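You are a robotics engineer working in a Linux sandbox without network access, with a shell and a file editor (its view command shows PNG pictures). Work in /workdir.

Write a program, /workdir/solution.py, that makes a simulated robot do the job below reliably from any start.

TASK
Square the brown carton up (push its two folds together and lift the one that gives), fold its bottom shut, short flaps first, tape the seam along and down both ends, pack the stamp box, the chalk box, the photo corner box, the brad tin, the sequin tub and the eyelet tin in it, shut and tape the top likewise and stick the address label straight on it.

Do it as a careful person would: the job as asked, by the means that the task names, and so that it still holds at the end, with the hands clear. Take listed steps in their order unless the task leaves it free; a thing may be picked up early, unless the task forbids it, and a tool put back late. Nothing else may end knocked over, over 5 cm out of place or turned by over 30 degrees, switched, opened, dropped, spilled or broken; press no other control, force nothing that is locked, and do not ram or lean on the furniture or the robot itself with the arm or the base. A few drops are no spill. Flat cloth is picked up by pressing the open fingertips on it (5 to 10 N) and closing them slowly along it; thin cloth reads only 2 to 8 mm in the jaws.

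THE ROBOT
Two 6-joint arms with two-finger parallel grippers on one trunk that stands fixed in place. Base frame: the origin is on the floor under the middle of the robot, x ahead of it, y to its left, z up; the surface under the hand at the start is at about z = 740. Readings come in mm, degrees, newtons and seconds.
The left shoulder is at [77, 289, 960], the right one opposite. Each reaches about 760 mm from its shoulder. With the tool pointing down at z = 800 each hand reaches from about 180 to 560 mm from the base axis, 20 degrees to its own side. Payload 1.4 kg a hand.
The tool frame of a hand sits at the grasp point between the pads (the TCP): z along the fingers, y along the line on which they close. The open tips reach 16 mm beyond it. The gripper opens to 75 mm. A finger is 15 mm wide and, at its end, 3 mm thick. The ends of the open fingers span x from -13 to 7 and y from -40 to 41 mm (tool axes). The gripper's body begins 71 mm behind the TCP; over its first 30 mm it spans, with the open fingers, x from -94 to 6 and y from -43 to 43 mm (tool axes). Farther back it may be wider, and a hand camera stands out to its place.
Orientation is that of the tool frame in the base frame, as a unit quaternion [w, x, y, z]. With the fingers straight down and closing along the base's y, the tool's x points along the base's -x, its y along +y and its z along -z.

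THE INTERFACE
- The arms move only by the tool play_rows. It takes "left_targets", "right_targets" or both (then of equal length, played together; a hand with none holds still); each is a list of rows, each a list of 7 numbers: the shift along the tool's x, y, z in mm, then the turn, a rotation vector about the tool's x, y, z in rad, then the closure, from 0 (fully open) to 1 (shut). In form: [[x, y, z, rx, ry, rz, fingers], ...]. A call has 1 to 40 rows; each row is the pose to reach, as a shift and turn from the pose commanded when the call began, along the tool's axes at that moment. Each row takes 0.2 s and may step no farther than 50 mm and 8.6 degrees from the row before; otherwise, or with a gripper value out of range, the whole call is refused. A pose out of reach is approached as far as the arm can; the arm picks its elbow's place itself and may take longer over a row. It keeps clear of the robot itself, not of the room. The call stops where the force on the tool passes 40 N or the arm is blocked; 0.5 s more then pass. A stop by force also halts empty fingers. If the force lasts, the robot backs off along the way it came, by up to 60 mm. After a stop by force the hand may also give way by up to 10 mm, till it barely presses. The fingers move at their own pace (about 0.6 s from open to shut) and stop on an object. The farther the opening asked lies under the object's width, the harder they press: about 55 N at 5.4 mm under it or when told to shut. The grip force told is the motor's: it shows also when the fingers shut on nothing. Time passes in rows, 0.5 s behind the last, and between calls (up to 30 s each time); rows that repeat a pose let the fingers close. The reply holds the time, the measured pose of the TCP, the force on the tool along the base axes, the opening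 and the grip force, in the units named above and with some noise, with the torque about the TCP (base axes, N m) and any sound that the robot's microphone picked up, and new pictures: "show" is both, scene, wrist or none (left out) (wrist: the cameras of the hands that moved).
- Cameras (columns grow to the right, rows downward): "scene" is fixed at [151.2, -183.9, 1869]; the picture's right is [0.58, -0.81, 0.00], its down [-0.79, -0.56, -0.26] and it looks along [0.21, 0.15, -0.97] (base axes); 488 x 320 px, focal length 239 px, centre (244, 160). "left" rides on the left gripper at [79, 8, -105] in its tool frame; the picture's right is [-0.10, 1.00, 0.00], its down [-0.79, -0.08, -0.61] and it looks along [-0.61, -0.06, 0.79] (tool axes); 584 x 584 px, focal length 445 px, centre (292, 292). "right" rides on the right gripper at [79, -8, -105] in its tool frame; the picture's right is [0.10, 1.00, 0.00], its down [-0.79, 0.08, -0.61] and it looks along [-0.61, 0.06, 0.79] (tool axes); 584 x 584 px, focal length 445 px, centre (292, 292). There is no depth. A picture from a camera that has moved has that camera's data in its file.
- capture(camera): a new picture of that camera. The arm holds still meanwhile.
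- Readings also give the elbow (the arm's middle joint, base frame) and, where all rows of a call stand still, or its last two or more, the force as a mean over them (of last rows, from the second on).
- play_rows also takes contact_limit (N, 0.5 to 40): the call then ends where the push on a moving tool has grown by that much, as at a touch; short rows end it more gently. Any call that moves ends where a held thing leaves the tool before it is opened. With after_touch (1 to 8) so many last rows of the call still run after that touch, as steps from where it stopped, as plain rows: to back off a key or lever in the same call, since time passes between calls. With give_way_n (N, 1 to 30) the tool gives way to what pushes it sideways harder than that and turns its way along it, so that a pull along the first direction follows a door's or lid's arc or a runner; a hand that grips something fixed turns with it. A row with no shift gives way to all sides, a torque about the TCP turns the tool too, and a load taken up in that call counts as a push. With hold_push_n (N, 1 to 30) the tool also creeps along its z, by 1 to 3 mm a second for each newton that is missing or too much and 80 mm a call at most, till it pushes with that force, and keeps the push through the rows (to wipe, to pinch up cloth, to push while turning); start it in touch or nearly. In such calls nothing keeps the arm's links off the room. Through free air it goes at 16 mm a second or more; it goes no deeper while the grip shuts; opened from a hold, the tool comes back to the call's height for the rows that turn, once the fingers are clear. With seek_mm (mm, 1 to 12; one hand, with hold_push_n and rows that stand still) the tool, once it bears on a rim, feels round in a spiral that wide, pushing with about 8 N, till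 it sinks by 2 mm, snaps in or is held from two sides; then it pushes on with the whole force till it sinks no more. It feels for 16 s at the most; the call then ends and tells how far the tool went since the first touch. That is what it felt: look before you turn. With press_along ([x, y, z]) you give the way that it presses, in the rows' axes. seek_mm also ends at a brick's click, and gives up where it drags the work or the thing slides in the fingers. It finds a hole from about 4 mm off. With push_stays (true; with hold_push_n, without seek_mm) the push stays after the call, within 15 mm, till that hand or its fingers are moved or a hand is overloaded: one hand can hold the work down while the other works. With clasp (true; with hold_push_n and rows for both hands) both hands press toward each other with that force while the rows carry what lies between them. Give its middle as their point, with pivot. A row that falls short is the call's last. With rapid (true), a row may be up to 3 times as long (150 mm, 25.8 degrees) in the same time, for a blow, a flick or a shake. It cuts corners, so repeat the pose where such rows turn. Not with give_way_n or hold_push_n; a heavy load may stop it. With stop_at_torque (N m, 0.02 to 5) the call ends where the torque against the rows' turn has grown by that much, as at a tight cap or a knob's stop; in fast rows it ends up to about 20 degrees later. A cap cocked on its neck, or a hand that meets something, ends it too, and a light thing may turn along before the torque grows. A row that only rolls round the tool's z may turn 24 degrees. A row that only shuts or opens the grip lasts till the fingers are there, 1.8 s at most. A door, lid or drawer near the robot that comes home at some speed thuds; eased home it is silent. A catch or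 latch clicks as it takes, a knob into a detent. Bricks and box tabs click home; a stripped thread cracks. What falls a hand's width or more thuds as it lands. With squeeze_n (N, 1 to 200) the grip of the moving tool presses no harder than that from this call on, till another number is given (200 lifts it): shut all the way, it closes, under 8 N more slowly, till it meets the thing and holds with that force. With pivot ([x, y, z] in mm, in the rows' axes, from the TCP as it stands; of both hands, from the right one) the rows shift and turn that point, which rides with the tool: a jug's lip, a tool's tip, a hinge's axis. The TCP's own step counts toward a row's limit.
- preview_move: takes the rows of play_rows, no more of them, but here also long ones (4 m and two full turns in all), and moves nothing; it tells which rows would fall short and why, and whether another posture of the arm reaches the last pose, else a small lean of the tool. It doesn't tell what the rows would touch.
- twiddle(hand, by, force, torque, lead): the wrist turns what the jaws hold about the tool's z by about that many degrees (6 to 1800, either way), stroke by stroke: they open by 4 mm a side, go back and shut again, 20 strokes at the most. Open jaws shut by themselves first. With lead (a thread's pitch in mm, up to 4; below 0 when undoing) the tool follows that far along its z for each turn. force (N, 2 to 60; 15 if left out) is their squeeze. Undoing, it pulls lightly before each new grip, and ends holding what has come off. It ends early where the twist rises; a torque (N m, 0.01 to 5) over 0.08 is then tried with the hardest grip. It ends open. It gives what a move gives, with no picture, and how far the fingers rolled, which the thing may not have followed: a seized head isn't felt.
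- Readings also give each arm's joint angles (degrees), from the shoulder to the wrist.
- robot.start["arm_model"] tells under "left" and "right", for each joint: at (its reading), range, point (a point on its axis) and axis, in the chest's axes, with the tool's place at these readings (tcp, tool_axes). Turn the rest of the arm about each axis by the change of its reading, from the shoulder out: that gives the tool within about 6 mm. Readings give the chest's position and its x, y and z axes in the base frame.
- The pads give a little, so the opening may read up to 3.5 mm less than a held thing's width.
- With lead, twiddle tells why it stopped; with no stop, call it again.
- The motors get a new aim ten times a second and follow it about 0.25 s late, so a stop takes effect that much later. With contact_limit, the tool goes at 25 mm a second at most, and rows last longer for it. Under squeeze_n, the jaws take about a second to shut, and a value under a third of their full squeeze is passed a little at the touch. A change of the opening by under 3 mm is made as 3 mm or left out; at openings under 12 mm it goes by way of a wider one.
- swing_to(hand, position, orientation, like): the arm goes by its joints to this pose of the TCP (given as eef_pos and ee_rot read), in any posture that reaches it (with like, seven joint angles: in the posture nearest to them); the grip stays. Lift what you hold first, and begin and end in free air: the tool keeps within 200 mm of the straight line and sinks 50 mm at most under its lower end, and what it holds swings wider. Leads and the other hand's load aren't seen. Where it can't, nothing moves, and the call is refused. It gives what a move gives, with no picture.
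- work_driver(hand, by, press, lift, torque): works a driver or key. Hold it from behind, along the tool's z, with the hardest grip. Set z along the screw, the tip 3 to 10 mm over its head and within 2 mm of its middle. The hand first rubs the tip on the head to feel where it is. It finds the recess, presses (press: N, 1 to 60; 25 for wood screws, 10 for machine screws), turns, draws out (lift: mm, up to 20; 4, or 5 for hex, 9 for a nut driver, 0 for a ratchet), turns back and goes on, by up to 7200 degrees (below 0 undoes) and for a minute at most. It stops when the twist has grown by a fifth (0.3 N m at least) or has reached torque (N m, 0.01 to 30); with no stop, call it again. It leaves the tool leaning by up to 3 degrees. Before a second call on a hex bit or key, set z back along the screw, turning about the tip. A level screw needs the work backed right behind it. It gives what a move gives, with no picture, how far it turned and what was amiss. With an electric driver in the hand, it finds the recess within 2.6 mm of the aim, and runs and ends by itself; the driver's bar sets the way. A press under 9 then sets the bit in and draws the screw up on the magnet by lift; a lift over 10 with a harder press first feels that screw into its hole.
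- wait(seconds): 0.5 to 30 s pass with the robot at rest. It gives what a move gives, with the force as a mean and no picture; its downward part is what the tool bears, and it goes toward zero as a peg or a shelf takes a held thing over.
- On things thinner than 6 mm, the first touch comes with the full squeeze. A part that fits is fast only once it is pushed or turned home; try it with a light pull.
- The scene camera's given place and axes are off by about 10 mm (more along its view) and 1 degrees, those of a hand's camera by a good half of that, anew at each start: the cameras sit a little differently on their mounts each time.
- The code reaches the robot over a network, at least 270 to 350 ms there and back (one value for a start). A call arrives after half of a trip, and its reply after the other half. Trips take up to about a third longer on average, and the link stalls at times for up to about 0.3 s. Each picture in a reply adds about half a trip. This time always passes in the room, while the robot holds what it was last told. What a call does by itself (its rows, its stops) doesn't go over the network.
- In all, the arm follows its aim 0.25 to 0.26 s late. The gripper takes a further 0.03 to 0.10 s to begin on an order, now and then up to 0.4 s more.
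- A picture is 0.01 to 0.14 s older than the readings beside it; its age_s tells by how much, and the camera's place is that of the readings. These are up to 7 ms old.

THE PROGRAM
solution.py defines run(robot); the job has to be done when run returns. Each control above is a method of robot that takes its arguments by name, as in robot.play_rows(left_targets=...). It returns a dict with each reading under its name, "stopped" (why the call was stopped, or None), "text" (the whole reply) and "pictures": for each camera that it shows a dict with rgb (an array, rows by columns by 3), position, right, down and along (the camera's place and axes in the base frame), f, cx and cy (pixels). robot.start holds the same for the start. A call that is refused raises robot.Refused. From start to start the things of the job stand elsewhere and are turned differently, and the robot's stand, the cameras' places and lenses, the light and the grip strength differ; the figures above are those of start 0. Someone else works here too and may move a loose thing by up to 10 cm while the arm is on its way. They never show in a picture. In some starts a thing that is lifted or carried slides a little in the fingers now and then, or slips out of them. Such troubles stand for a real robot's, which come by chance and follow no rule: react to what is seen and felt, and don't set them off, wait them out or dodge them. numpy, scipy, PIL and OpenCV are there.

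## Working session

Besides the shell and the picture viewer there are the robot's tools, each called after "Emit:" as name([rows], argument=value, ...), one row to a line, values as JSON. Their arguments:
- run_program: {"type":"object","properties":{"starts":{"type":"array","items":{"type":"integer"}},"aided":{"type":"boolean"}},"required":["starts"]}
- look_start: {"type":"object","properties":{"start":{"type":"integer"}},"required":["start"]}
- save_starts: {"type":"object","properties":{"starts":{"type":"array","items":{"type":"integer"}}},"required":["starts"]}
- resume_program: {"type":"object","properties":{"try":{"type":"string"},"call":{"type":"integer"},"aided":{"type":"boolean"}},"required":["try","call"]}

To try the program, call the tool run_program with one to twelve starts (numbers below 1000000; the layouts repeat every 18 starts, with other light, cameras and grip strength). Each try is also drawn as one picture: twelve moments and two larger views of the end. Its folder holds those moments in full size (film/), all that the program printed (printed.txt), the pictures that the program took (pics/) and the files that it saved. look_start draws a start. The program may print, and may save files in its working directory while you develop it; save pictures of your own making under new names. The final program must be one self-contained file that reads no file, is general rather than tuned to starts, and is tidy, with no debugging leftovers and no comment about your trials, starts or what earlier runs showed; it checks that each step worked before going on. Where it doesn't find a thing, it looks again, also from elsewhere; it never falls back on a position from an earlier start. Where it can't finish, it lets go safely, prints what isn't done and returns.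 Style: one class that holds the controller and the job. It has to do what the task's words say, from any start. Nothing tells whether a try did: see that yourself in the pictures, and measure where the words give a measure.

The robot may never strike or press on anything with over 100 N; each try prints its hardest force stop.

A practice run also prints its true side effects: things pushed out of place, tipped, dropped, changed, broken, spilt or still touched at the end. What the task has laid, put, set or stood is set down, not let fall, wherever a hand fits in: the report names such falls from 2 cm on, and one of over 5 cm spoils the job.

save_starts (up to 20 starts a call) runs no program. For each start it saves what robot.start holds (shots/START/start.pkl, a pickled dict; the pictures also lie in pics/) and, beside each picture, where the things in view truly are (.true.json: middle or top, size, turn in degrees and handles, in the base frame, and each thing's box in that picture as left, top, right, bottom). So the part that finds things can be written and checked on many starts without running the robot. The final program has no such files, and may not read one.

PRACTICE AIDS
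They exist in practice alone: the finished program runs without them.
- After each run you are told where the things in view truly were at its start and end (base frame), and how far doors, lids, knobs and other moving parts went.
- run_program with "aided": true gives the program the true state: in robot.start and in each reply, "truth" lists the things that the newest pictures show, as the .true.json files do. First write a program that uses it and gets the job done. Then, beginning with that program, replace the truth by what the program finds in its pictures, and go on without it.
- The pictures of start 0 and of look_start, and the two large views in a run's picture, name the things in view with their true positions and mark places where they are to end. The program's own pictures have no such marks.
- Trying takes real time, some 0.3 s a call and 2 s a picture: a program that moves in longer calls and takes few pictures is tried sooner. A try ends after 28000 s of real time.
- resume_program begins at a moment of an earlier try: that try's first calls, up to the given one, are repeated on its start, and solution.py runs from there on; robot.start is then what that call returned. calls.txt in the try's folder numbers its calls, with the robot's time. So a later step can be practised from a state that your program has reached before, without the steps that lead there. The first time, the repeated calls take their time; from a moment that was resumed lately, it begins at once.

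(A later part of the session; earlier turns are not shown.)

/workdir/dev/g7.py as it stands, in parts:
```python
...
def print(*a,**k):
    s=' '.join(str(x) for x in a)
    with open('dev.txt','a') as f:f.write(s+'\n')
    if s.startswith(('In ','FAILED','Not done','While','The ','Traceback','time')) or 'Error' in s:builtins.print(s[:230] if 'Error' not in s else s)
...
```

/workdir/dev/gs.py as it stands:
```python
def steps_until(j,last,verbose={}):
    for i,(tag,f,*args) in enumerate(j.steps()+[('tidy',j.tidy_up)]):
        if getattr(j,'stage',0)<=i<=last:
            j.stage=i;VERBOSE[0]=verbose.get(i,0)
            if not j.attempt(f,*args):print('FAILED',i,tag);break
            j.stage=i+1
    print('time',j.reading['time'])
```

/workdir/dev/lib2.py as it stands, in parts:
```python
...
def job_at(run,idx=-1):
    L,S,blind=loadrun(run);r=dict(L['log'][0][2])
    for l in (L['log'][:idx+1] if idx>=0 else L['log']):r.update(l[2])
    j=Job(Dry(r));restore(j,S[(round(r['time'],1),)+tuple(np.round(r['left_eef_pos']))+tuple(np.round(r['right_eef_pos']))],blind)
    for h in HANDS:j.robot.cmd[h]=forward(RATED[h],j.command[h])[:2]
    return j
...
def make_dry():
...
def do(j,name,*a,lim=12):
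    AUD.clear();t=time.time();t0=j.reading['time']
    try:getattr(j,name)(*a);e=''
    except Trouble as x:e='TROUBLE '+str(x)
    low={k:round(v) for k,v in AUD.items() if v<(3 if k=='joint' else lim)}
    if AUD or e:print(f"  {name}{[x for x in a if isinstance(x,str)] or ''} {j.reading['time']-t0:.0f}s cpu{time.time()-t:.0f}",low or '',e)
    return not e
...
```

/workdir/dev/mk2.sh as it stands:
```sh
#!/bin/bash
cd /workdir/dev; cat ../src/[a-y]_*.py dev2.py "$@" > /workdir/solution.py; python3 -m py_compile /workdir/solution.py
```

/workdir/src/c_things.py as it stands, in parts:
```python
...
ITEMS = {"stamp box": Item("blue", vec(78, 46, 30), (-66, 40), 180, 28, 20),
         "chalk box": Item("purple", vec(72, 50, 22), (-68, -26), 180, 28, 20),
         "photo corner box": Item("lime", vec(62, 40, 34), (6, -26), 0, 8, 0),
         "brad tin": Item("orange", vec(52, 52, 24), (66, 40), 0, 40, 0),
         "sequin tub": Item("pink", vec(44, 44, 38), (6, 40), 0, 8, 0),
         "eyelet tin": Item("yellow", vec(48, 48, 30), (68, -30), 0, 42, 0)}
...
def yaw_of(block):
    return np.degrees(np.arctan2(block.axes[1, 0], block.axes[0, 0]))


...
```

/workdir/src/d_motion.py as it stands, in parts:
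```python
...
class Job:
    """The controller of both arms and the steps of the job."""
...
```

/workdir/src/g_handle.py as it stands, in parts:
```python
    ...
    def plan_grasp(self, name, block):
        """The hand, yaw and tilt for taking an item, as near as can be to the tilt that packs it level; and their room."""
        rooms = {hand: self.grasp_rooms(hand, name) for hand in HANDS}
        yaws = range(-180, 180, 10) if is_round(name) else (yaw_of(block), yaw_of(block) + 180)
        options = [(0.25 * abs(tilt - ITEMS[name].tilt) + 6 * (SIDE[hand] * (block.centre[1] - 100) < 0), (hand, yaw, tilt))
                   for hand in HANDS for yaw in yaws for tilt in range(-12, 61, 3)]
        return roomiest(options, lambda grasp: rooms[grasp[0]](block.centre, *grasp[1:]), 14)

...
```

```bash
cd /workdir; cat src/y_job.py src/z_run.py; cat dev/lib2.py; cat dev/t2.py
```

```text
    # ----------------------------------------------------------------- the job

    def back_off(self, hand):
        """Opens a hand's fingers a little unless they carry something, and draws it back where there is most room."""
        self.adopt(hand, self.command[hand])
        if not self.held[hand].name and self.width(hand) > 2:
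            self.grip(hand, min(self.aim[hand].grip, opening(self.width(hand) + 20)), squeeze_n=200)
        p, R, grip, _ = self.aim[hand]
        room, back = self.room(hand, grip), -R[:, 2]
        ways = (Z, back, back + Z, back * [1, 1, 0] + 1e-6, SIDE[hand] * Y, SIDE[hand] * Y + Z)
        shifts = [(0, 0 * Z)] + [(0, 50 * unit(way)) for way in ways]
        shift = roomiest(shifts, lambda shift: (room(p + part * shift, R) + 20 * (1 - part) for part in (1, 0.5)))[0]
        self.go(hand, Aim(p + shift), speed=60)

    def let_go(self):
        """Takes all pushes off and backs both hands off; a hand that the other one hems in tries again after it."""
        for hand in HANDS:
            if self.has_dropped(hand) or f"({hand} hand): the held thing left" in self.reading.get("text", ""):
                self.held[hand], self.drop = NOTHING, vec(*self.pose(hand)[0][:2], TABLE)
            if not self.held[hand].name:
                self.contact[hand] = FINGERTIP
        with suppress(Trouble):
            self.move({hand: [Aim(push=NO_PUSH)] for hand in HANDS})
        hemmed = set(HANDS)
        for hand in 2 * HANDS:
            with suppress(Trouble):
                if hand in hemmed:
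                    self.back_off(hand)
                    hemmed.remove(hand)

    def attempt(self, step, *args):
        """Does a step, and tells whether it worked; after a trouble it lets go, looks at the carton again and tries anew."""
        self.wariness = 0.0
        for tries in range(6):
            try:
                for hand in HANDS:
                    self.affirm(hand)
                if tries and self.doubts is not None:
                    self.inspect(self.box, *self.doubts)
                self.doubts = None if self.box is None or step in (self.stick_label, self.check_label, self.tidy_up) else []
                step(*args)
                return True
            except (Trouble, ValueError) as trouble:
                print(f"In {step.__name__}, {trouble}.")
                self.let_go()
        return False

    def tidy_up(self):
        """Puts down what the hands still hold, lays the tape gun back and draws both hands back."""
        for name in filter(self.carrier, ITEMS):
            self.set_aside(name)
        if self.gun_home is not None:
            if "gun" not in self.blocks:
                self.park_gun()
            if np.linalg.norm(gun_place(self.blocks["gun"]) - self.gun_home) > 30:
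                self.return_gun()
        for hand in HANDS:
            self.rest(hand)

    def steps(self):
        """The job's steps in their order, each with what it is called and its arguments."""
        closing = lambda end: [(f"folding the {end}'s short flaps", self.fold_short_flaps), (f"folding the {end}'s long flaps", self.fold_long_flaps),
                               (f"taping the {end}", self.tape_seam)]
        return [("finding the things", self.find_things), ("moving the tape gun aside", self.park_gun),
                *[(f"moving the {name} aside", self.clear_away, name) for name in ITEMS],
                ("squaring the carton up", self.square_up), ("standing it bottom up", self.stand_up), *closing("bottom"),
                ("turning it upright", self.turn_upright), ("turning it for packing", self.turn_for_packing),
                *[(f"packing the {name}", self.pack, name) for name in ITEMS], ("looking into the carton", self.check_packing), *closing("top"),
                ("sticking the label on", self.stick_label), ("getting the label straight", self.check_label)]

    def work(self):
        undone = []
        for title, *step in self.steps():
            if undone or not self.attempt(*step):
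                undone.append(title)
        if not self.attempt(self.tidy_up):
            undone.append("tidying up")
        print(f"Not done: {', '.join(undone)}." if undone else "The carton is packed, taped and labelled.")


def run(robot):
    Job(robot).work()
import pickle,glob,sys,time
exec(compile(''.join(open(f).read() for f in sorted(glob.glob('/workdir/src/[a-y]_*.py'))+['/workdir/dev/dev2.py']),'ALL','exec'))
class Dry:
    Refused=RuntimeError
    def __init__(s,start):
        s.start=start;s.pics=start.get('pictures');s.r={k:v for k,v in start.items() if k not in('pictures','arm_model')};s.n=0;s.cmd={};s.q={};s.T={}
        for h in HANDS:
            w,x,y,z=start[h+'_ee_rot'];s.cmd[h]=(A(*start[h+'_eef_pos']),Rotation.from_quat([x,y,z,w]).as_matrix());s.q[h]=inverse(RATED[h],*s.cmd[h])[0]
    def play_rows(s,**k):
        s.n+=1
        for h in HANDS:
            if h+'_targets' in k:
                p0,R0=s.cmd[h]
                for r in np.array(k[h+'_targets']):
                    p,R=p0+R0@r[:3],R0@Rotation.from_rotvec(r[3:6]).as_matrix();qc=inverse(RATED[h],p,R)[0]-DROOP;L=lag_limit(qc)-BACKLASH;s.q[h]=np.clip(s.q[h],qc-L,qc+L)
                s.cmd[h]=(p,R);s.put(h,r[6]);n=len(k[h+'_targets'])
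        s.r['time']+=n*.2+.8
        return dict(s.r,stopped=None,text='',pictures={})
    def put(s,h,grip):
        p,R=forward(RATED[h],s.q[h])[:2];x,y,z,w=Rotation.from_matrix(R).as_quat();q=np.degrees(s.q[h])*([-1,1,1,1,1,-1] if h=='left' else [1,1,1,1,-1,1])+[0,0,90,0,90,0]
        s.r.update({h+'_eef_pos':list(p),h+'_ee_rot':[w,x,y,z],h+'_joint angles':list(np.insert(q,2,0)),h+'_width':75*(1-grip)})
    def swing_to(s,**k):return s.capture()
    def capture(s,**k):s.n+=1;return dict(s.r,stopped=None,text='',pictures=s.pics)
    def wait(s,seconds):s.r['time']+=seconds;return s.capture()
def dry(n):return Job(Dry(pickle.load(open(f'/workdir/shots/{n}/start.pkl','rb'))))
def loadrun(run):
    d=glob.glob(f'/workdir/runs/{run}*')[0];L=pickle.load(open(d+'/log.pkl','rb'));S,blind=pickle.load(open(d+'/states2.pkl','rb'));return L,S,blind
def job_at(run,idx=-1):
    L,S,blind=loadrun(run);r=dict(L['log'][0][2])
    for l in (L['log'][:idx+1] if idx>=0 else L['log']):r.update(l[2])
    j=Job(Dry(r));restore(j,S[(round(r['time'],1),)+tuple(np.round(r['left_eef_pos']))+tuple(np.round(r['right_eef_pos']))],blind)
    for h in HANDS:j.robot.cmd[h]=forward(RATED[h],j.command[h])[:2]
    return j
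def truths(L):return {t['name'].replace('brown carton ','').replace('brown ',''):t for l in L['log'] for t in l[2].get('truth',[])}
def project(j,v,P):
    eye,ax=j.camera(v);s=(np.atleast_2d(P)-eye)@ax;f,cx,cy=v.lens
    return s[:,:2]/np.maximum(s[:,2:],1e-3)*f+[cx-.5,cy-.5],s[:,2]
EDG=[(a,b) for a in range(8) for b in range(a) if bin(a^b).count('1')==1]
def overlay(j,v,blocks=None,parts=(),mask=None):
    im=v.rgb.copy()
    if mask:m=j.mask(v,mask);im[m&~ndimage.binary_erosion(m)]=(255,0,255)
    for n,b in (j.blocks if blocks is None else blocks).items():
        if n=='table':continue
        C=corners(b)
        for a,c in EDG:
            uv,z=project(j,v,np.linspace(C[a],C[c],30));uv=uv[z>30]
            if len(uv)>1:cv2.polylines(im,[np.round(np.clip(uv,-3000,3000)*8).astype(np.int32)],False,(0,255,255),1,cv2.LINE_AA,3)
    for p in parts:
        uv,z=project(j,v,p)
        if z.min()>20:cv2.polylines(im,[np.round(cv2.convexHull(uv.astype(np.float32))*8).astype(np.int32)],True,(0,0,255),1,cv2.LINE_AA,3)
    return im
def show(ims,cols=3,scale=.7,out='/workdir/v/a.png'):
    ims=[cv2.resize(i,None,fx=scale,fy=scale,interpolation=cv2.INTER_AREA) for i in ims];ims+=[ims[0]*0]*(-len(ims)%cols)
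    cv2.imwrite(out,np.vstack([np.hstack(ims[i:i+cols]) for i in range(0,len(ims),cols)])[...,::-1])
def alltruth(run):
    L,_,_=loadrun(run);return truths(L)
def views_of(run):return [rich(v[1]) for v in loadrun(run)[0]['views']]
def found(run):
    "job after the survey, with all things found (cached)"
    import os
    j=job_at(run,33);f=f'/workdir/dev/cache/{run}.pkl';os.makedirs('/workdir/dev/cache',exist_ok=True)
    if not os.path.exists(f):
        k=job_at(run,33);L,S,blind=loadrun(run);V=views_of(run)[:16];k.arm=dict(RATED);k.blocks={'table':k.blocks['table']}
        k.mount=rich(pickle.loads(L['views'][15][2]))['mount'];k.calibrate(V)
        print([k.find(n,V) for n in('leaflet','feeder','gun',*ITEMS)]);k.gun_home=gun_place(k.blocks['gun']);pickle.dump(dump(k),open(f,'wb'))
    j.__dict__.update(rich(pickle.loads(pickle.load(open(f,'rb')))));return j
AUD={};TRACE=[]
def make_dry():
    Job.snap=lambda j,h:None;Job.find=lambda j,n,v:True;Job.miss=lambda j,h:np.zeros(3);Job.heard=lambda j,s:True
    Job.touch_point=lambda j,h:j.aim[h].p+j.aim[h].R@j.contact[h]
    def insp(j,*g):
        g=g[0] if g else j.box
        for h in HANDS:
            if not j.busy(h):j.face(h,middle_of(g),430,-SIDE[h]*50,55)
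        j.set_box(g)
    Job.inspect=insp;Job.seize=lambda j,h,n,w,f:j.grip(h,1.0)
    Job.is_taped=lambda j:len([j.look(*s) or 0 for s in [('right',top_of(j.box)-114*heading(j.box.yaw)-40*Z,300,j.box.yaw+20,50),('left',top_of(j.box)+114*heading(j.box.yaw)-40*Z,280,j.box.yaw-125,40)]])
    Job.check_packing=lambda j:[j.blocks.pop(n) for n in ITEMS];Job.follow_near_end=lambda j,p:j.set_box(j.box._replace(upper=SHUT))
    def fl(j):
        j.nl=getattr(j,'nl',0)+1;j.look('left',top_of(j.box),300,-50,65);return vec(*top_of(j.box)[:2],j.box.yaw) if j.nl>1 else None
    Job.find_laid_label=fl
    Job.roller=lambda j:(j.touch_point('left')-top_of(j.box))@turn(Z,j.box.yaw)-(20*Z if (j.touch_point('left')-top_of(j.box))@heading(j.box.yaw)>120 and j.aim['left'].push[2]<-4 else 0)
    play=Job.play
    def audited(j,paths,**k):
        rows={h:j.commands(h,p) for h,p in paths.items()}
        names=[n for n in j.blocks if not n.startswith(('box','table'))]
        for i in range(1,len(next(iter(rows.values())))):
            B={};C={}
            for h in HANDS:
                c,_,a=rows[h][i] if h in rows else (j.command[h],0,j.aim[h]);q,r=inverse(j.arm[h],a.p,a.R)
                B[h]=arm_balls(j.arm[h],q,np.vstack([hand_balls(a.grip),j.held[h].balls]));C[h]=arm_balls(RATED[h],c,hand_balls(a.grip))
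                if h in rows:
                    AUD['joint']=min(AUD.get('joint',99),r);AUD['robot']=min(AUD.get('robot',99),gap_to_robot(j.arm[h],B[h]))
                    for n in names:AUD[n]=min(AUD.get(n,99),gap_to_blocks(B[h],stacked([j.blocks[n]])))
            AUD['arms']=min(AUD.get('arms',99),gap_between(*B.values()));AUD['cmd']=min(AUD.get('cmd',99),gap_between(*C.values())-30)
            if TRACE and gap_between(*C.values())-30<TRACE[0]:
                D=cdist(C['left'][:,:3],C['right'][:,:3])-C['left'][:,3:]-C['right'][:,3];import inspect
                kk=([f.function for f in inspect.stack()[1:7] if f.function not in('move','go','both','play','<module>')][:2],j.robot.n)
                TRACE.append((kk,round(D.min()),[int(x) for x in np.unravel_index(D.argmin(),D.shape)],round(gap_between(*B.values()))))
        return play(j,paths,**k)
    Job.play=audited
def do(j,name,*a,lim=12):
    AUD.clear();t=time.time();t0=j.reading['time']
    try:getattr(j,name)(*a);e=''
    except Trouble as x:e='TROUBLE '+str(x)
    low={k:round(v) for k,v in AUD.items() if v<(3 if k=='joint' else lim)}
    if AUD or e:print(f"  {name}{[x for x in a if isinstance(x,str)] or ''} {j.reading['time']-t0:.0f}s cpu{time.time()-t:.0f}",low or '',e)
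    return not e
def rows_of(run,n,hand):
    "joint commands of call n"
    L,_,_=loadrun(run);j=job_at(run,n-1);p0,R0=forward(RATED[hand],j.command[hand])[:2]
    return j,[(inverse(RATED[hand],p0+R0@r[:3],R0@Rotation.from_rotvec(r[3:6]).as_matrix())[0],r[6]) for r in np.array(L['log'][n][1][hand+'_targets'])]
RUNS={0:'104_start0',2:'104_start2',4:'104_start4',5:'104_start5',10:'099_start10',**{k:f'105_start{k}' for k in(1,3,6,7,8,9,11,12,13,14,15,16)}}
def loadrun(run):
    d=(glob.glob(f'/workdir/runs/{run}')+glob.glob(f'/workdir/runs/{run}_*'))[0];L=pickle.load(open(d+'/log.pkl','rb'));S,blind=pickle.load(open(d+'/states2.pkl','rb'));return L,S,blind
def surveyed(run):
    k=job_at(run,33);L,S,blind=loadrun(run);V=[rich(v[1]) for v in L['views'][:16]];k.arm=dict(RATED);k.blocks={'table':k.blocks['table']}
    k.mount=rich(pickle.loads(L['views'][15][2]))['mount'];T={t['name']:t for l in L['log'][:34] for t in l[2].get('truth',[])};return k,V,T
def found(run):
    run=RUNS.get(run,run);j=job_at(run,33);j.__dict__.update(rich(pickle.loads(pickle.load(open(f'/workdir/dev/cache/{run}.pkl','rb')))));j.blocks['feeder label']=Block(vec(*j.label[:2],LABEL_HEIGHT),turn(Z,j.label[2]),vec(*LABEL_HALF,0)+4);return j
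def dry_at(r,i):
    j=found(r);st,rd,cmd,q=pickle.load(open(f'/workdir/dev/cache/dry{r}_{i}.pkl','rb'));j.__dict__.update(rich(pickle.loads(st)));j.reading=rd;j.robot.r=dict(rd);j.robot.cmd=cmd;j.robot.q=q;return j

def calibrated(k):
    j,V,T=surveyed(RUNS[k]);st,bl=pickle.load(open(f'/workdir/dev/cache/cal{k}.pkl','rb'));restore(j,st,bl);return j,V,T
exec(open('lib2.py').read())
J=[(r,found(int(r))) for r in sys.argv[3:]];make_dry();a,b=int(sys.argv[1]),int(sys.argv[2])
Job.pinch.__globals__['DRY']=1;_w=Job.width;Job.width=lambda j,h:max(_w(j,h),3)
def srch(j,n):pass
Job.search=srch;Job.heard=lambda j,s:True
_pt=Job.plan_taping
def pt(j,s,l):
    _c=climb;R=[]
    def c(*a):r=_c(*a);R.append(r[1]);return r
    globals()['climb']=c
    try:x=_pt(j,s,l)
    finally:globals()['climb']=_c
    if 1:NOTE.append(f'tape{x.round()} r{max(R):.0f}'.replace('.','').replace('  ',' '))
    return x
Job.plan_taping=pt
for nm in('shift_item','set_aside'):
    def w(f,nm=nm):
        def g(j,n):NOTE.append(nm[:5]+':'+n[:2]);return f(j,n)
        return g
    setattr(Job,nm,w(getattr(Job,nm)))
_rm=roomiest
def roomiest(o,r,*a):
    import inspect
    x=_rm(o,r,*a)
    if inspect.stack()[1].function=='hold_flaps':NOTE.append(f'press{x[0]}r{x[1]:.0f}')
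    return x
_pl=Job.plan_label
def pl(j):o=_pl(j);NOTE.append(f'label{o}');return o
Job.plan_label=pl
import os
if os.environ.get('TR'):TRACE.append(float(os.environ['TR']))
for r,j in J:
    NOTE=[];t0=time.time()
    for i,(tag,f,*args) in enumerate(j.steps()+[('gun',j.tidy_up)]):
        if i==0:continue
        fn=f'cache/dry{r}_{i}.pkl'
        if i<a:continue
        if i==a and a>1:
            st,rd,cmd,q=pickle.load(open(fn,'rb'));j.__dict__.update(rich(pickle.loads(st)));j.reading=rd;j.robot.r=dict(rd);j.robot.cmd=cmd;j.robot.q=q
        pickle.dump((dump(j),{k:v for k,v in j.reading.items() if k not in('pictures','arm_model')},j.robot.cmd,j.robot.q),open(fn,'wb'))
        if i>b:break
        AUD.clear()
        try:f(*args);e=''
        except Trouble as x:
            e=' TROUBLE '+str(x)+str([t.name for t in traceback.extract_tb(x.__traceback__)][1:-2])
        low={k[:5]:round(v) for k,v in AUD.items() if v<(1 if k=='joint' else 4 if k in ITEMS or k in('gun','feeder') else 8) and not(args and k==args[0]) and not(k=='gun' and 'gun' in f.__name__+tag or k=='gun' and 'tap' in tag) and not(k=='feeder' and 'label' in tag)}
        if low or e:NOTE.append(f"<{i} {f.__name__[:12]} {low or ''}{e}>".replace("'",''))
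        if e:break
    print(r,*NOTE,f"{j.reading['time']:.0f}s cpu{time.time()-t0:.0f}",flush=True)
    for k in {str(t[0]) for t in TRACE[1:]}:print('    ',k,min([t[1:] for t in TRACE[1:] if str(t[0])==k]))
    del TRACE[1:]
```

```bash
cd /workdir; cat src/g_handle.py; cd dev; ./mk2.sh gs.py g7.py && echo compiled
```

```text
    # ------------------------------------------------------- taking and putting

    def hold(self, hand, name, origin, axes, balls, weight, centre):
        """Notes what a hand holds, from the thing's own frame in the tool frame and its balls and weight in that frame."""
        self.held[hand] = Held(name, self.width(hand), origin, axes, moved(balls, origin, axes), weight, origin + axes @ centre)
        self.blocks.pop(name, None)

    def carrier(self, name):
        return next((hand for hand in HANDS if self.held[hand].name == name), None)

    def approach(self, name, plan, grip):
        """Brings open fingers round a thing. The plan gives the hand and its pose; it is made anew where the thing is seen to have moved."""
        if name not in self.blocks:
            self.search(name)
        for _ in range(4):
            (hand, p, R), before = plan(), self.blocks[name]
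            self.rest(OTHER[hand])
            self.travel(hand, p + 70 * Z, R, grip)
            if not self.find(name, [self.snap(hand)]):
                self.search(name)
            now = self.blocks[name]
            shift, twist = (now.centre - before.centre) * [1, 1, 0], wrap(yaw_of(now) - yaw_of(before), 180)
            if np.linalg.norm(shift) < 8 and abs(twist) < 6 and np.linalg.norm(self.aim[hand].p - p - 70 * Z) < 1:
                p, R = before.centre + shift + turn(Z, twist) @ (p - before.centre), turn(Z, twist) @ R
                for up in (45, 25, 0):
                    self.go(hand, Aim(p + up * Z, R), speed=55, rest=3, exact=True)
                if np.linalg.norm(self.miss(hand)) > 9:
                    raise Trouble(f"the fingers do not get round the {name}")
                return hand
        raise Trouble(f"the {name} does not stay in its place")

    def seize(self, hand, name, width, force):
        self.grip(hand, 1.0, squeeze_n=force)
        if not -7 < self.width(hand) - width < 4:
            raise Trouble(f"the {name} is not between the fingers")

    def release(self, hand, grip):
        self.held[hand] = self.held[hand]._replace(weight=0.0)
        self.grip(hand, grip, squeeze_n=200)
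        self.held[hand], self.contact[hand] = NOTHING, FINGERTIP

    # The items.

    @staticmethod
    def item_grasp(name, centre, yaw, tilt):
        item, R = ITEMS[name], down(yaw, tilt)
        pads = centre + (item.size[2] / 2 - 12) * Z + (8 * np.tan(np.radians(tilt)) - item.behind) * heading(yaw)
        return pads - 12 * R[:, 2], R

    def grasp_rooms(self, hand, name):
        """A function of an item's middle and the tool's yaw and tilt that yields the room on the way down to it."""
        grip = opening(ITEMS[name].size[1] + 24)
        room, over_table = self.room(hand, grip, (name, "table"), True), self.room(hand, grip, (name,), True)

        def rooms(*grasp):
            p, R = self.item_grasp(name, *grasp)
            yield over_table(p, R) + 10
            yield from (room(p + up * Z, R) for up in (0, 70, 35))
        return rooms

    def plan_grasp(self, name, block):
        """The hand, yaw and tilt for taking an item, as near as can be to the tilt that packs it level; and their room."""
        rooms = {hand: self.grasp_rooms(hand, name) for hand in HANDS}
        yaws = range(-180, 180, 10) if is_round(name) else (yaw_of(block), yaw_of(block) + 180)
        options = [(0.25 * abs(tilt - ITEMS[name].tilt) + 6 * (SIDE[hand] * (block.centre[1] - 100) < 0), (hand, yaw, tilt))
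                   for hand in HANDS for yaw in yaws for tilt in range(-12, 61, 3)]
        return roomiest(options, lambda grasp: rooms[grasp[0]](block.centre, *grasp[1:]), 14)

    def table_room(self, name, block, spaces=(), slack=0.0):
        """How clear a thing that lay like that would be of the others, of some spaces and, with some slack, of the table's edge."""
        rim, others = footprint_balls(block), [block for key, block in self.blocks.items() if not key.startswith((name, "table"))]
        return min(gap_to_blocks(rim, stacked([*others, *spaces])), rim[:, 0].min() - self.mat[0] + EDGE_BEFORE_MAT + slack)

    def shift_item(self, name):
        """Drags an item under two fingertips to a place where the fingers can get round it."""
        block, grip = self.blocks[name], opening(14)
        rooms = {hand: self.room(hand, grip, (name,), True) for hand in HANDS}
        shifted = lambda shift: block._replace(centre=block.centre + shift)

        def aim(yaw, tilt, shift, push=NO_PUSH):
            return Aim(tip_at(block.centre + block.half[2] * Z + shift, down(yaw, tilt)), down(yaw, tilt), grip, push)

        def plan_press(shift):
            options = [(0.1 * abs(tilt), (hand, yaw, tilt)) for hand in HANDS for yaw in range(-120, 121, 20) for tilt in range(-20, 46, 5)]
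            return roomiest(options, lambda way: (rooms[way[0]](*aim(*way[1:], at)) for at in (0, shift, 45 * Z, shift + 45 * Z)), 14)

        def shift_rooms(shift):
            yield from (self.table_room(name, shifted(part * shift)) + 12 * (1 - part) for part in (1, 0.7, 0.4))
            yield self.plan_grasp(name, shifted(shift))[1]
            yield plan_press(shift)[1]
        options = [(0.04 * length, length * heading(way)) for length in (45, 70, 100, 130) for way in range(0, 360, 20)]
        shift, room = roomiest(options, shift_rooms, 14)
        if room < 1:
            raise Trouble(f"the {name} is out of reach")
        hand, *lean = plan_press(shift)[0]
        self.rest(OTHER[hand])
        self.travel(hand, *aim(*lean, 45 * Z)[:3])
        self.go(hand, aim(*lean, 4 * Z), aim(*lean, 0, -3 * Z), speed=60, exact=True)
        self.go(hand, *[aim(*lean, part * shift, unit(shift) - 3 * Z) for part in (0.2, 1)], speed=40, rest=2)
        self.go(hand, aim(*lean, shift), aim(*lean, shift + 45 * Z), speed=80)
        self.blocks[name] = shifted(shift)
        self.search(name)

    def reach_for(self, name):
        """The hand, yaw and tilt for taking an item, which is first dragged clear where it must be or where two grasps have failed."""
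        if name not in self.blocks:
            self.search(name)
        for _ in range(3):
            grasp, room = self.plan_grasp(name, self.blocks[name])
            if room > 3 and self.grasps < 3:
                return grasp
            self.grasps = 0
            self.shift_item(name)
        raise Trouble(f"the {name} is out of reach")

    def take_item(self, name):
        """Lifts an item, and gives the hand and its tilt."""
        def plan():
            hand, *lean = self.reach_for(name)
            return hand, *self.item_grasp(name, self.blocks[name].centre, *lean)
        hand, width = self.carrier(name), ITEMS[name].size[1]
        if not hand:
            self.grasps += 1
            hand = self.approach(name, plan, opening(width + 24))
            self.seize(hand, name, width, 25)
            self.grasps = 0
            p, R = self.pose(hand)
            axes = R.T @ frame(Z, cross(R[:, 1], Z))
            self.hold(hand, name, (self.blocks[name].centre - p) @ R * [1, 0, 1], axes, item_balls(name), 0.6, np.zeros(3))
            self.go(hand, Aim(self.aim[hand].p + 70 * Z), speed=100)
        return hand, np.degrees(np.arcsin(self.held[hand].axes[2, 0]))

    def set_item_down(self, hand, place, yaw, tilt):
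        """Lowers the held item, as level as the room allows, to a place on the table or on the carton's floor."""
        self.rest(OTHER[hand])
        held = self.held[hand]
        size = ITEMS[held.name].size
        grip = opening(size[1] + 8)
        room = self.room(hand, grip, ("table",))

        def lowest(x):
            R = down(yaw + x[0], x[1], x[2])
            height = abs(x[3]) + 6 - ((held.balls[:, :3] - held.origin) @ R[2]).min()
            return place + vec(x[4], x[5], height) - R @ held.origin, R, height - size[2] / 2

        def merit(x):
            p, R, fall = lowest(x)
            return min(room(p, R), 7) - 0.2 * fall - 0.4 * max(0, fall - 16) - 0.3 * np.hypot(*x[4:]) - (0.02 if is_round(held.name) else 0.15) * abs(x[0])
        best = best_climb(merit, [(0, tilt, side, 8, 0, 0) for side in (0, -22, 22)], (6, 6, 8, 5, 4, 4), self.random, 18)[0]
        way, last = [lowest(best)[:2]], np.r_[lowest(best)[0][:2], best[:3]]
        while way[-1][0][2] < place[2] + (70 if place[2] < MAT_TOP + 1 else 225):
            pose = lambda x: (vec(*x[:2], way[-1][0][2] + 25), down(yaw + x[2], *x[3:]))
            last = climb(lambda x: min(room(*pose(x)), 25) - 0.012 * ((x - last) ** 2).sum(), last, (4, 4, 3, 4, 4), self.random, 8)[0]
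            way.append(pose(last))
        if min(room(*pose) for pose in way) < -1:
            raise Trouble(f"there is no room for the {held.name}")
        self.travel(hand, *way[-1], speed=150)
        for i in range(len(way) - 2, -1, -2):
            self.go(hand, *way[max(i - 1, 0):i + 1][::-1], speed=60, rest=3, exact=True)
            if np.linalg.norm(self.miss(hand)) > 14:
                raise Trouble(f"the {held.name} is caught on its way down")
        self.release(hand, grip)
        self.blocks[held.name] = Block(place + vec(*best[4:], size[2] / 2), turn(Z, yaw + best[0]), size / 2)
        self.go(hand, *way[1:], speed=80)

    def set_aside(self, name):
        """Puts an item on a free place beside the working space, from which it can be taken with a tilt nearer to that for packing."""
        hand, tilt = self.take_item(name)
        item, rooms, spaces = ITEMS[name], self.grasp_rooms(hand, name), self.working_space()

        def place_rooms(next_tilt, option):
            centre, yaw = option
            yield self.table_room(name, Block(centre, turn(Z, yaw), item.size / 2), spaces) / 2.5
            yield from rooms(centre, yaw, tilt)
            yield from rooms(centre, yaw, next_tilt)
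        places = cuboid(range(220, 740, 20), SIDE[hand] * np.arange(230, 720, 20), (TABLE + item.size[2] / 2,))
        options = [(0.01 * abs(abs(centre[1]) - 330), (centre, yaw)) for centre in places for yaw in range(-120, 121, 30)]
        for leeway in (0, 10, 22, 90):
            (centre, yaw), room = roomiest(options, partial(place_rooms, np.clip(tilt, item.tilt - leeway, item.tilt + leeway)), 14)
            if room > 2:
                return self.set_item_down(hand, vec(*centre[:2], TABLE), yaw, tilt)
        raise Trouble(f"there is no free place for the {name}")

    def working_space(self):
        """The strip of table on which the carton is worked; while it is flat, also its way there and the room for bracing it."""
        space = [Block(vec(500, 55, TABLE), np.eye(3), vec(400, 245, 50))]
        if self.box.skew < 45:
            space.append(Block(vec(self.squaring_place()[0], 300, TABLE), np.eye(3), vec(110, 55, 50)))
            space += [Block(vec(x, y, TABLE), turn(Z, yaw), vec(200, 145, 50)) for x, y, yaw in np.linspace(self.box[:3], self.squaring_place(), 5)]
        return space

    def clear_away(self, name):
        if name not in self.blocks or gap_to_blocks(footprint_balls(self.blocks[name]), stacked(self.working_space())) < 0:
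            self.set_aside(name)

    # The tape gun. For taping the hand holds it reversed, with the camera over the roll.

    @staticmethod
    def gun_grasp(place, reverse):
        R = turn(Z, place[2])
        return vec(*place[:2], GUN_HEIGHT) + R @ (vec(25, 0, -9) if reverse else vec(15, 0, -8)), R @ down(180 * reverse)

    def take_gun(self, *reversals):
        """Lifts the gun, the first of some ways round for which there is room."""
        def plan():
            room = self.room("left", 0.2, ("gun", "table"), True)
            grasps = [self.gun_grasp(gun_place(self.blocks["gun"]), reverse) for reverse in reversals]
            return "left", *max(grasps, key=lambda grasp: min(5, room(*grasp), room(grasp[0] + 70 * Z, grasp[1])))
        if not self.carrier("gun"):
            self.approach("gun", plan, 0.2)
            self.seize("left", "gun", 20, 200)
            place, (p, R) = gun_place(self.blocks["gun"]), self.pose("left")
            self.hold_gun((vec(*place[:2], GUN_HEIGHT) - p) @ R * [1, 0, 1], down(180 * (R[:, 0] @ heading(place[2]) > 0)).T)
            self.go("left", Aim(self.aim["left"].p + 70 * Z), speed=100)

    def hold_gun(self, origin, axes):
        self.hold("left", "gun", origin, axes, GUN_BALLS, *GUN_WEIGHT)
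        self.contact["left"] = origin + axes @ ROLLER

    def lay_gun(self, place):
        held = self.held["left"]
        R = turn(Z, place[2]) @ held.axes.T
        p = vec(*place[:2], GUN_HEIGHT) - R @ held.origin
        self.travel("left", p + 50 * Z, R, speed=150)
        self.go("left", Aim(p + 2 * Z), speed=60, exact=True)
        self.held["left"] = held._replace(weight=0.0)
        self.go("left", Aim(p - 2 * Z), speed=40)
        self.release("left", 0.2)
        self.blocks["gun"] = gun_block(*place)
        self.go("left", Aim(p + 70 * Z), speed=100)

    def parking_place(self):
        """A free place beside the working space where the left hand can take the gun either way round."""
        room = self.room("left", 0.2, ("gun", "table"), True)

        def rooms(place):
            yield from (room(p + up * Z, R) for p, R in (self.gun_grasp(place, way) for way in (True, False)) for up in (0, 70))
            yield self.table_room("gun", gun_block(*place), self.working_space()) / 2.5 + 6
        places = cuboid(range(260, 500, 10), range(400, 560, 15), range(70, 131, 10))
        return roomiest([(0.02 * np.linalg.norm(place - [330, 450, 90]), place) for place in places], rooms, 25)[0]

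    def park_gun(self):
        self.take_gun(False, True)
        self.lay_gun(self.parking_place())

    def return_gun(self):
        """Lays the gun where it was found, or as near to that as there is room."""
        self.take_gun(False)
        room = self.room("left", 0.2, ("table",), True)

        def rooms(place):
            yield from (room(p + up * Z, R) for p, R in [self.gun_grasp(place, False)] for up in (0, 70))
            yield self.table_room("gun", gun_block(*place), slack=30) + 8
        shifts = cuboid(range(-20, 21, 10), range(-20, 21, 10), (-5, 0, 5))
        self.lay_gun(roomiest([(0.2 * np.linalg.norm(shift * [1, 1, 3]), self.gun_home + shift) for shift in shifts], rooms, 15)[0])
compiled
```

```bash
cd /workdir; cat src/d_motion.py
```

```text
# ---------------------------------------------------------------------- the joints

# A joint comes to rest behind its command, and yields to a load in its servo and in its gear (N mm per rad).
FRICTION_LAG = np.radians([0.28, 0.05, 1.05, 1.2, 1.0, 0.85])
DROOP = np.radians([0.0, -0.17, -0.18, 0.0, 0.0, 0.0])
BACKLASH = np.radians([0.12, 0.1, 0.04, 0.19, 0.2, 0.13])
SERVO_STIFFNESS = vec(80, 80, 80, 10, 10, 10) * 1000
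GEAR_STIFFNESS = vec(570, 570, 570, 130, 130, 130) * 1000
LONGEST_LEAD = 62.0
NO_PUSH = np.zeros(3)

# What a hand is told: the TCP's place and axes, the closure, and the force that it is to exert.
Aim = namedtuple("Aim", "p R grip push", defaults=(None,) * 4)
# What a hand holds, in the tool frame: the thing's own origin and axes, its balls, its weight and where that acts.
Held = namedtuple("Held", "name width origin axes balls weight centre")
NOTHING = Held(None, 0.0, np.zeros(3), np.eye(3), NO_BALLS, 0.0, np.zeros(3))


def lag_limit(q):
    """How far a command leads a moving joint; the shoulder's friction grows with the arm's reach."""
    lever = 5.4 * UPPER_ARM * np.sin(q[1]) + 3.7 * (FOREARM @ [np.cos(q[1] + q[2]), np.sin(q[1] + q[2])] + 20)
    return FRICTION_LAG + BACKLASH + np.radians([0, abs(lever) / 1000, 0, 0, 0, 0])


def flap_aim(box, side, angle, R, radius, off=0.0, push=0.0):
    """Shut fingertips on the outer face of a carton's upper flap that is folded by an angle."""
    flap = panels(folded(box, [side], angle))[f"box upper {side}"]
    return Aim(tip_at(flap.centre + flap.axes @ vec(4 + off, 0, radius - FLAP / 2), R), R, 1.0, -push * flap.axes[:, 0])


class Trouble(Exception):
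    """A step of the job has failed."""


class NoWay(Trouble):
    """A hand cannot get to a pose, and has not moved."""


class Job:
    """The controller of both arms and the steps of the job."""

    def __init__(self, robot):
        self.robot = robot
        self.reading = dict(robot.start)
        self.random = np.random.default_rng(0)
        self.arm = dict(RATED)
        self.command = {hand: self.joints(hand) for hand in HANDS}
        self.lag = {hand: np.zeros(6) for hand in HANDS}
        self.trim = {hand: np.zeros(6) for hand in HANDS}
        self.held = {hand: NOTHING for hand in HANDS}
        self.contact = {hand: FINGERTIP for hand in HANDS}
        self.aim = {hand: Aim(*self.pose(hand), 0.0, NO_PUSH) for hand in HANDS}
        self.blocks = {"table": Block(vec(500, 0, TABLE - 100), np.eye(3), vec(900, 1500, 100))}
        self.mount, self.blind, self.cast = {}, {}, {}
        self.doubts, self.grasps, self.wariness, self.drop = None, 0, 0.0, None
        self.mat = self.box = self.gun_home = self.label = self.taping_place = None
        self.steering = np.zeros(3)

    # ---------------------------------------------------------------- readings

    def read_pose(self, hand):
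        w, x, y, z = self.reading[hand + "_ee_rot"]
        return vec(*self.reading[hand + "_eef_pos"]), Rotation.from_quat([x, y, z, w]).as_matrix()

    def joints(self, hand):
        """The motors' angles; the tool's pose tells them more finely than their own readings."""
        q = inverse(RATED[hand], *self.read_pose(hand))[0]
        told = np.array(self.reading[hand + "_joint angles"])[[0, 1, 3, 4, 5, 6]] - [0, 0, 90, 0, 90, 0]
        told = np.radians(told * ([-1, 1, 1, 1, 1, -1] if hand == "left" else [1, 1, 1, 1, -1, 1]))
        return q if np.abs(q - told).max() < 0.004 else told

    def flex(self, hand, q):
        """How far the links sag behind the motors under their own weight and a held thing's."""
        weight, centre = self.held[hand][-2:]
        own = torques(RATED[hand], q, vec(-20, 0, -90), -8 * Z) * [0, 0, 0, 1, 1, 1] + [0, 9000 * np.sin(q[1]), 0, 0, 0, 0]
        return (own + torques(RATED[hand], q, centre, -weight * Z)) / GEAR_STIFFNESS

    def links(self, hand):
        q = self.joints(hand)
        return q + self.flex(hand, q) - BACKLASH * np.clip(self.lag[hand] / lag_limit(q), -1, 1)

    def pose(self, hand):
        """Where the tool truly is, as far as the calibration tells."""
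        return forward(self.arm[hand], self.links(hand))[:2]

    def touch_point(self, hand):
        p, R = self.pose(hand)
        return p + R @ self.contact[hand]

    def miss(self, hand):
        """From where the tool's point of contact is aimed to where it is."""
        aim = self.aim[hand]
        return self.touch_point(hand) - aim.p - aim.R @ self.contact[hand]

    def width(self, hand):
        return self.reading[hand + "_width"]

    def busy(self, hand):
        return bool(self.held[hand].name or self.aim[hand].push.any())

    def has_dropped(self, hand):
        return self.width(hand) < self.held[hand].width - 8

    def heard(self, sound):
        return any(sound in line for line in self.reading["text"].splitlines() if line.startswith("heard"))

    def note(self, reply):
        self.reading.update(reply)
        return reply

    def pause(self, seconds):
        for _ in range(int(np.ceil(seconds / 30))):
            self.note(self.robot.wait(seconds=min(seconds, 30)))

    # ------------------------------------------------------------------ motion

    def give(self, hand, q, lag, push):
        """The share of a push for which the command may lead the tool without counting as blocked, and that lead."""
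        p, _, points, axes = forward(self.arm[hand], q)
        shares, shift = np.linspace(1, 0, 21), torques(self.arm[hand], q, self.contact[hand], push) / SERVO_STIFFNESS
        lengths = np.linalg.norm((lag + np.outer(shares, shift)) @ cross(axes, p - points), axis=1)
        share = shares[np.argmax(lengths < LONGEST_LEAD + 3.3 * np.linalg.norm(push))]
        return share, share * shift

    def lead(self, hand, q, lag, push):
        """The command that brings the links to q against their friction, the held load and a push."""
        weight, centre = self.held[hand][-2:]
        bear = torques(self.arm[hand], q, centre, weight * Z) / SERVO_STIFFNESS
        return q - self.flex(hand, q) + lag + DROOP + self.trim[hand] + bear + self.give(hand, q, lag, push)[1]

    def anchor(self, hand):
        """Takes the place where a free hand has come to rest as its aim, so that the next move makes up for the miss."""
        q = self.links(hand)
        self.aim[hand] = Aim(*self.pose(hand), *self.aim[hand][2:])
        miss = self.command[hand] - self.lead(hand, q, self.lag[hand], self.aim[hand].push)
        self.trim[hand] = np.clip(self.trim[hand] + miss, -0.03, 0.03)

    def adopt(self, hand, command):
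        self.command[hand] = command
        self.lag[hand] = np.clip(command - self.joints(hand), -lag_limit(command), lag_limit(command))
        self.trim[hand] = np.zeros(6)
        self.aim[hand] = Aim(*self.pose(hand), self.aim[hand].grip, NO_PUSH)

    def commands(self, hand, path):
        """The command, the lag and the aim of each row of a path, after those of the present."""
        arm, lag = self.arm[hand], self.lag[hand]
        rows, before = [(self.command[hand], lag, self.aim[hand])], inverse(arm, *self.aim[hand][:2])[0]
        for aim in path:
            q, room = inverse(arm, aim.p, aim.R)
            if room < -2 or gap_to_robot(arm, arm_balls(arm, q, hand_balls(aim.grip))) < -19:
                raise NoWay(f"the {hand} hand cannot reach {np.round(aim.p)}")
            lag = np.clip(lag + 5 * (q - before), -lag_limit(q), lag_limit(q))
            rows.append((np.clip(self.lead(hand, q, lag, aim.push), *(JOINT_RANGE + [0.01, -0.01]).T), lag, aim))
            before = q
        return rows

    @staticmethod
    def split_long_rows(rows):
        split = {hand: own[:1] for hand, own in rows.items()}
        for i in range(1, len(next(iter(rows.values())))):
            parts = 1
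            for hand, own in rows.items():
                (pa, Ra), (pb, Rb) = (forward(RATED[hand], own[k][0])[:2] for k in (i - 1, i))
                parts = max(parts, int(max(np.linalg.norm(pb - pa) / 47, angle_between(Ra, Rb) / 8.1)) + 1)
            for (hand, own), k in product(rows.items(), range(1, parts + 1)):
                split[hand].append((own[i - 1][0] + (own[i][0] - own[i - 1][0]) * k / parts, *own[i][1:]))
        return split

    def play(self, paths, **options):
        """Plays aims, one a row, leading each joint by its friction and its load."""
        rows = self.split_long_rows({hand: self.commands(hand, path) for hand, path in paths.items()})
        for first in range(1, len(next(iter(rows.values()))), 40):
            targets = {}
            for hand, own in rows.items():
                p0, R0 = forward(RATED[hand], self.command[hand])[:2]
                poses = [(*forward(RATED[hand], command)[:2], aim.grip) for command, _, aim in own[first:first + 40]]
                targets[hand + "_targets"] = [[*(p - p0) @ R0, *rotvec(R0.T @ R), grip] for p, R, grip in poses]
            try:
                reply = self.note(self.robot.play_rows(**targets, **options))
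            except self.robot.Refused as refusal:
                raise Trouble(f"a move was refused ({refusal})")
            short = re.search(r"out of reach.*?row (\d+)", reply["text"])
            stop = reply["stopped"] or short and "a pose was out of reach"
            for hand, own in rows.items():
                played = own[first - 1:first + 40]
                self.command[hand], self.lag[hand], self.aim[hand] = played[-1]
                if stop:
                    self.recover_command(hand, played[int(short[1]) - 1:][:2] if short else played)
            if stop:
                self.wariness += 4 * bool(short)
                for hand in HANDS if "now the measured one" in reply["text"] else ():
                    self.adopt(hand, self.joints(hand))
                raise Trouble(f"a move was stopped ({stop})")
            if any(map(self.has_dropped, HANDS)):
                raise Trouble("a thing has slipped out of the fingers")

    def recover_command(self, hand, played):
        """After a stop the command lies on the rows' line, as far along as the tool got."""
        here = self.read_pose(hand)

        def distance(row):
            p, R = forward(RATED[hand], row[0])[:2]
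            return np.hypot(np.linalg.norm(p - here[0]), angle_between(R, here[1]))
        line = [(a[0] + part * (b[0] - a[0]), b[2]) for a, b in zip(played, played[1:]) for part in np.linspace(0, 1, 25)]
        command, self.aim[hand] = min(line, key=distance)
        self.adopt(hand, command)

    def affirm(self, hand):
        """Tells a free hand its command outright; rows only add to it, and a stop leaves it a little in doubt."""
        p, R = forward(RATED[hand], self.command[hand])[:2]
        with suppress(self.robot.Refused):
            self.note(self.robot.swing_to(hand=hand, position=list(p), orientation=list(np.roll(Rotation.from_matrix(R).as_quat(), 1)),
                                          like=self.reading[hand + "_joint angles"]))

    def move(self, ways, speed=150.0, rest=1, arcs=False, exact=False, **options):
        """Moves each hand through its waypoints (the fields of Aim; None keeps a value), all hands together.

        The way between two waypoints is straight, or with arcs straight in the joints' angles.
        With exact, the hands begin in free air and make up for what they have missed so far.
        """
        for hand in ways if exact else ():
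            self.anchor(hand)
        now, paths = {hand: self.aim[hand] for hand in ways}, {hand: [] for hand in ways}
        for i in range(max(len(way) for way in ways.values())):
            goal, steps = {}, 1
            for hand, way in ways.items():
                a = now[hand]
                b = goal[hand] = Aim(*(old if new is None else new for old, new in zip(a, Aim(*way[min(i, len(way) - 1)]))))
                length = max(np.linalg.norm(b.p - a.p), 5 * angle_between(b.R, a.R) * min(1.0, speed / 100))
                steps = max(steps, int(np.ceil(max(length / (0.2 * speed), np.linalg.norm(b.push - a.push) / 3))))
            for hand in ways:
                a, b, arm = now[hand], goal[hand], self.arm[hand]
                qa, qb, twist = inverse(arm, a.p, a.R)[0], inverse(arm, b.p, b.R)[0], np.degrees(rotvec(b.R @ a.R.T))
                for part in np.arange(1, steps + 1) / steps:
                    straight = a.p + part * (b.p - a.p), turn(twist, part) @ a.R
                    pose = forward(arm, qa + part * (qb - qa))[:2] if arcs and part < 1 else straight
                    paths[hand].append(Aim(*pose, b.grip, a.push + part * (b.push - a.push)))
            now = goal
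        self.play({hand: path + path[-1:] * rest for hand, path in paths.items()}, **options)

    def go(self, hand, *waypoints, **options):
        self.move({hand: waypoints}, **options)

    def both(self, *stages, **options):
        """Moves the hands together through stages, each of which holds the left one's aim and the right one's."""
        self.move(dict(zip(HANDS, zip(*stages))), **options)

    def grip(self, hand, closure, **options):
        self.go(hand, Aim(grip=closure), rest=5, **options)

    # -------------------------------------------------------------- free space

    def body(self, hand):
        aim = self.aim[hand]
        tool = np.vstack([hand_balls(aim.grip), self.held[hand].balls])
        return arm_balls(self.arm[hand], inverse(self.arm[hand], aim.p, aim.R)[0], tool)

    def obstacles(self, ignore=()):
        return stacked([block for name, block in self.blocks.items() if not name.startswith(ignore)])

    def gauge(self, hand, grip, ignore=(), alone=False):
        """A function of a hand's joint angles that tells how clear it is of all things and, unless alone, of the other arm."""
        own, theirs = np.vstack([hand_balls(grip), self.held[hand].balls]), self.body(OTHER[hand])
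        if self.aim[OTHER[hand]].push.any():
            theirs = np.vstack([theirs, arm_balls(RATED[OTHER[hand]], self.command[OTHER[hand]], hand_balls(0.0)) + [0, 0, 0, 10]])
        blocks = self.obstacles(ignore)

        def gap(q):
            balls = arm_balls(self.arm[hand], q, own)
            to_robot = min(gap_to_robot(self.arm[hand], balls), np.inf if alone else gap_between(balls, theirs) - 15)
            return min(gap_to_blocks(balls, blocks), to_robot - self.wariness)
        return gap

    def room(self, hand, grip, ignore=(), alone=False):
        """A function of a hand's pose that tells the room around it; below 0 where it touches or is out of reach."""
        gap = self.gauge(hand, grip, ignore, alone)

        def room(p, R, *_):
            q, reach = inverse(self.arm[hand], p, R)
            return min(gap(q), 3 * reach) if reach > 0 else 3 * reach - 10
        return room

    def travel(self, hand, p, R, grip=None, speed=200.0):
        """Takes a hand through free air to a pose, round whatever is in the way; its fingers open only there."""
        arm, now = self.arm[hand], self.aim[hand]
        grip = now.grip if grip is None else grip
        start, (goal, reach) = inverse(arm, now.p, now.R)[0], inverse(arm, p, R)
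        if reach < 0:
            raise NoWay(f"the {hand} hand cannot reach {np.round(p)}")
        gap = self.gauge(hand, now.grip)
        way = find_way(start, goal, gap, self.random, 22) or find_way(start, goal, gap, self.random, 11)
        if way is None:
            raise NoWay(f"the {hand} hand finds no way to {np.round(p)}")
        self.trim[hand] = np.zeros(6)
        waypoints = [Aim(*forward(arm, q)[:2], max(grip, now.grip), NO_PUSH) for q in way[1:]]
        self.go(hand, *waypoints, Aim(grip=grip), speed=speed, rest=4 if grip < now.grip else 2, arcs=True)
```

```bash
cd /workdir/dev; export OMP_NUM_THREADS=1; cat > c1.py <<'E'
exec(open('lib2.py').read())
j=job_at('123_start5',-1);print(j.held['left'].name,j.held['right'].name,list(j.blocks))
make_dry();Job.search=lambda j,n:None
Job.has_dropped=lambda j,h:False
do(j,'set_aside','photo corner box');print(j.blocks['photo corner box'].centre,yaw_of(j.blocks['photo corner box']));print(j.plan_grasp('photo corner box',j.blocks['photo corner box']),ITEMS['photo corner box'])
do(j,'pack','photo corner box')
E
(timeout 500 python3 c1.py > c1.txt 2>&1 &) ; timeout 550 python3 t2.py 1 27 2 0 3 > t2a.txt 2>&1; cat c1.txt t2a.txt
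```

```text
photo corner box None ['table', 'wall', 'box wall 0', 'box upper 0', 'box lower 0', 'box wall 1', 'box upper 1', 'box lower 1', 'box wall 2', 'box upper 2', 'box lower 2', 'box wall 3', 'box upper 3', 'box lower 3', 'leaflet', 'feeder', 'feeder label', 'stamp box', 'chalk box', 'brad tin', 'sequin tub', 'eyelet tin', 'gun']
  set_aside['photo corner box'] 14s cpu7 {'photo corner box': 1} 
[560. 330. 757.] -0.01285456133095873
(('left', np.float64(-0.01285456133095873), 12), 14) Item(colour='lime', size=array([62., 40., 34.]), slot=(6, -26), facing=0, tilt=8, behind=0)
  pack['photo corner box'] 35s cpu1 {'photo corner box': -16} 
2 set_a:ch set_a:ph tape[399 14 27 18 55 57 -84] r15 <10 fold_short_f {cmd: 1}> <11 fold_long_fl {cmd: -4}> tape[399 14 27 17 55 56 -86] r15 press(0, 25, 90)r30 <12 tape_seam {cmd: 2}> shift:st <15 pack  TROUBLE the stamp box is out of reach[pack, reach_for]> 774s cpu47
0 set_a:st set_a:ch set_a:ph tape[389 11 28 22 55 57 -87] r17 tape[389 11 28 22 55 57 -86] r17 press(0, 25, 90)r30 <12 tape_seam {cmd: 8}> <15 pack  TROUBLE there is no room for the stamp box[]> 856s cpu52
3 set_a:ch shift:ch tape[396 13 26 17 55 56 -85] r15 <10 fold_short_f {cmd: 5}> <11 fold_long_fl {cmd: 5}> tape[396 13 26 15 55 55 -85] r15 press(0, 25, 90)r30 <12 tape_seam {cmd: 6}> <15 pack {feede: -4}> <16 pack {stamp: 4}> set_a:br tape[412 104 38 16 53 61 -87] r5 <22 fold_short_f {cmd: 5}> <23 fold_long_fl {cmd: 3}> tape[412 104 38 15 55 61 -87] r5 press(0, 25, 90)r30 <24 tape_seam {cmd: 1}> label(35, -35, 0, -1) <25 stick_label {feede: -15, cmd: 7}> 1536s cpu94
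```

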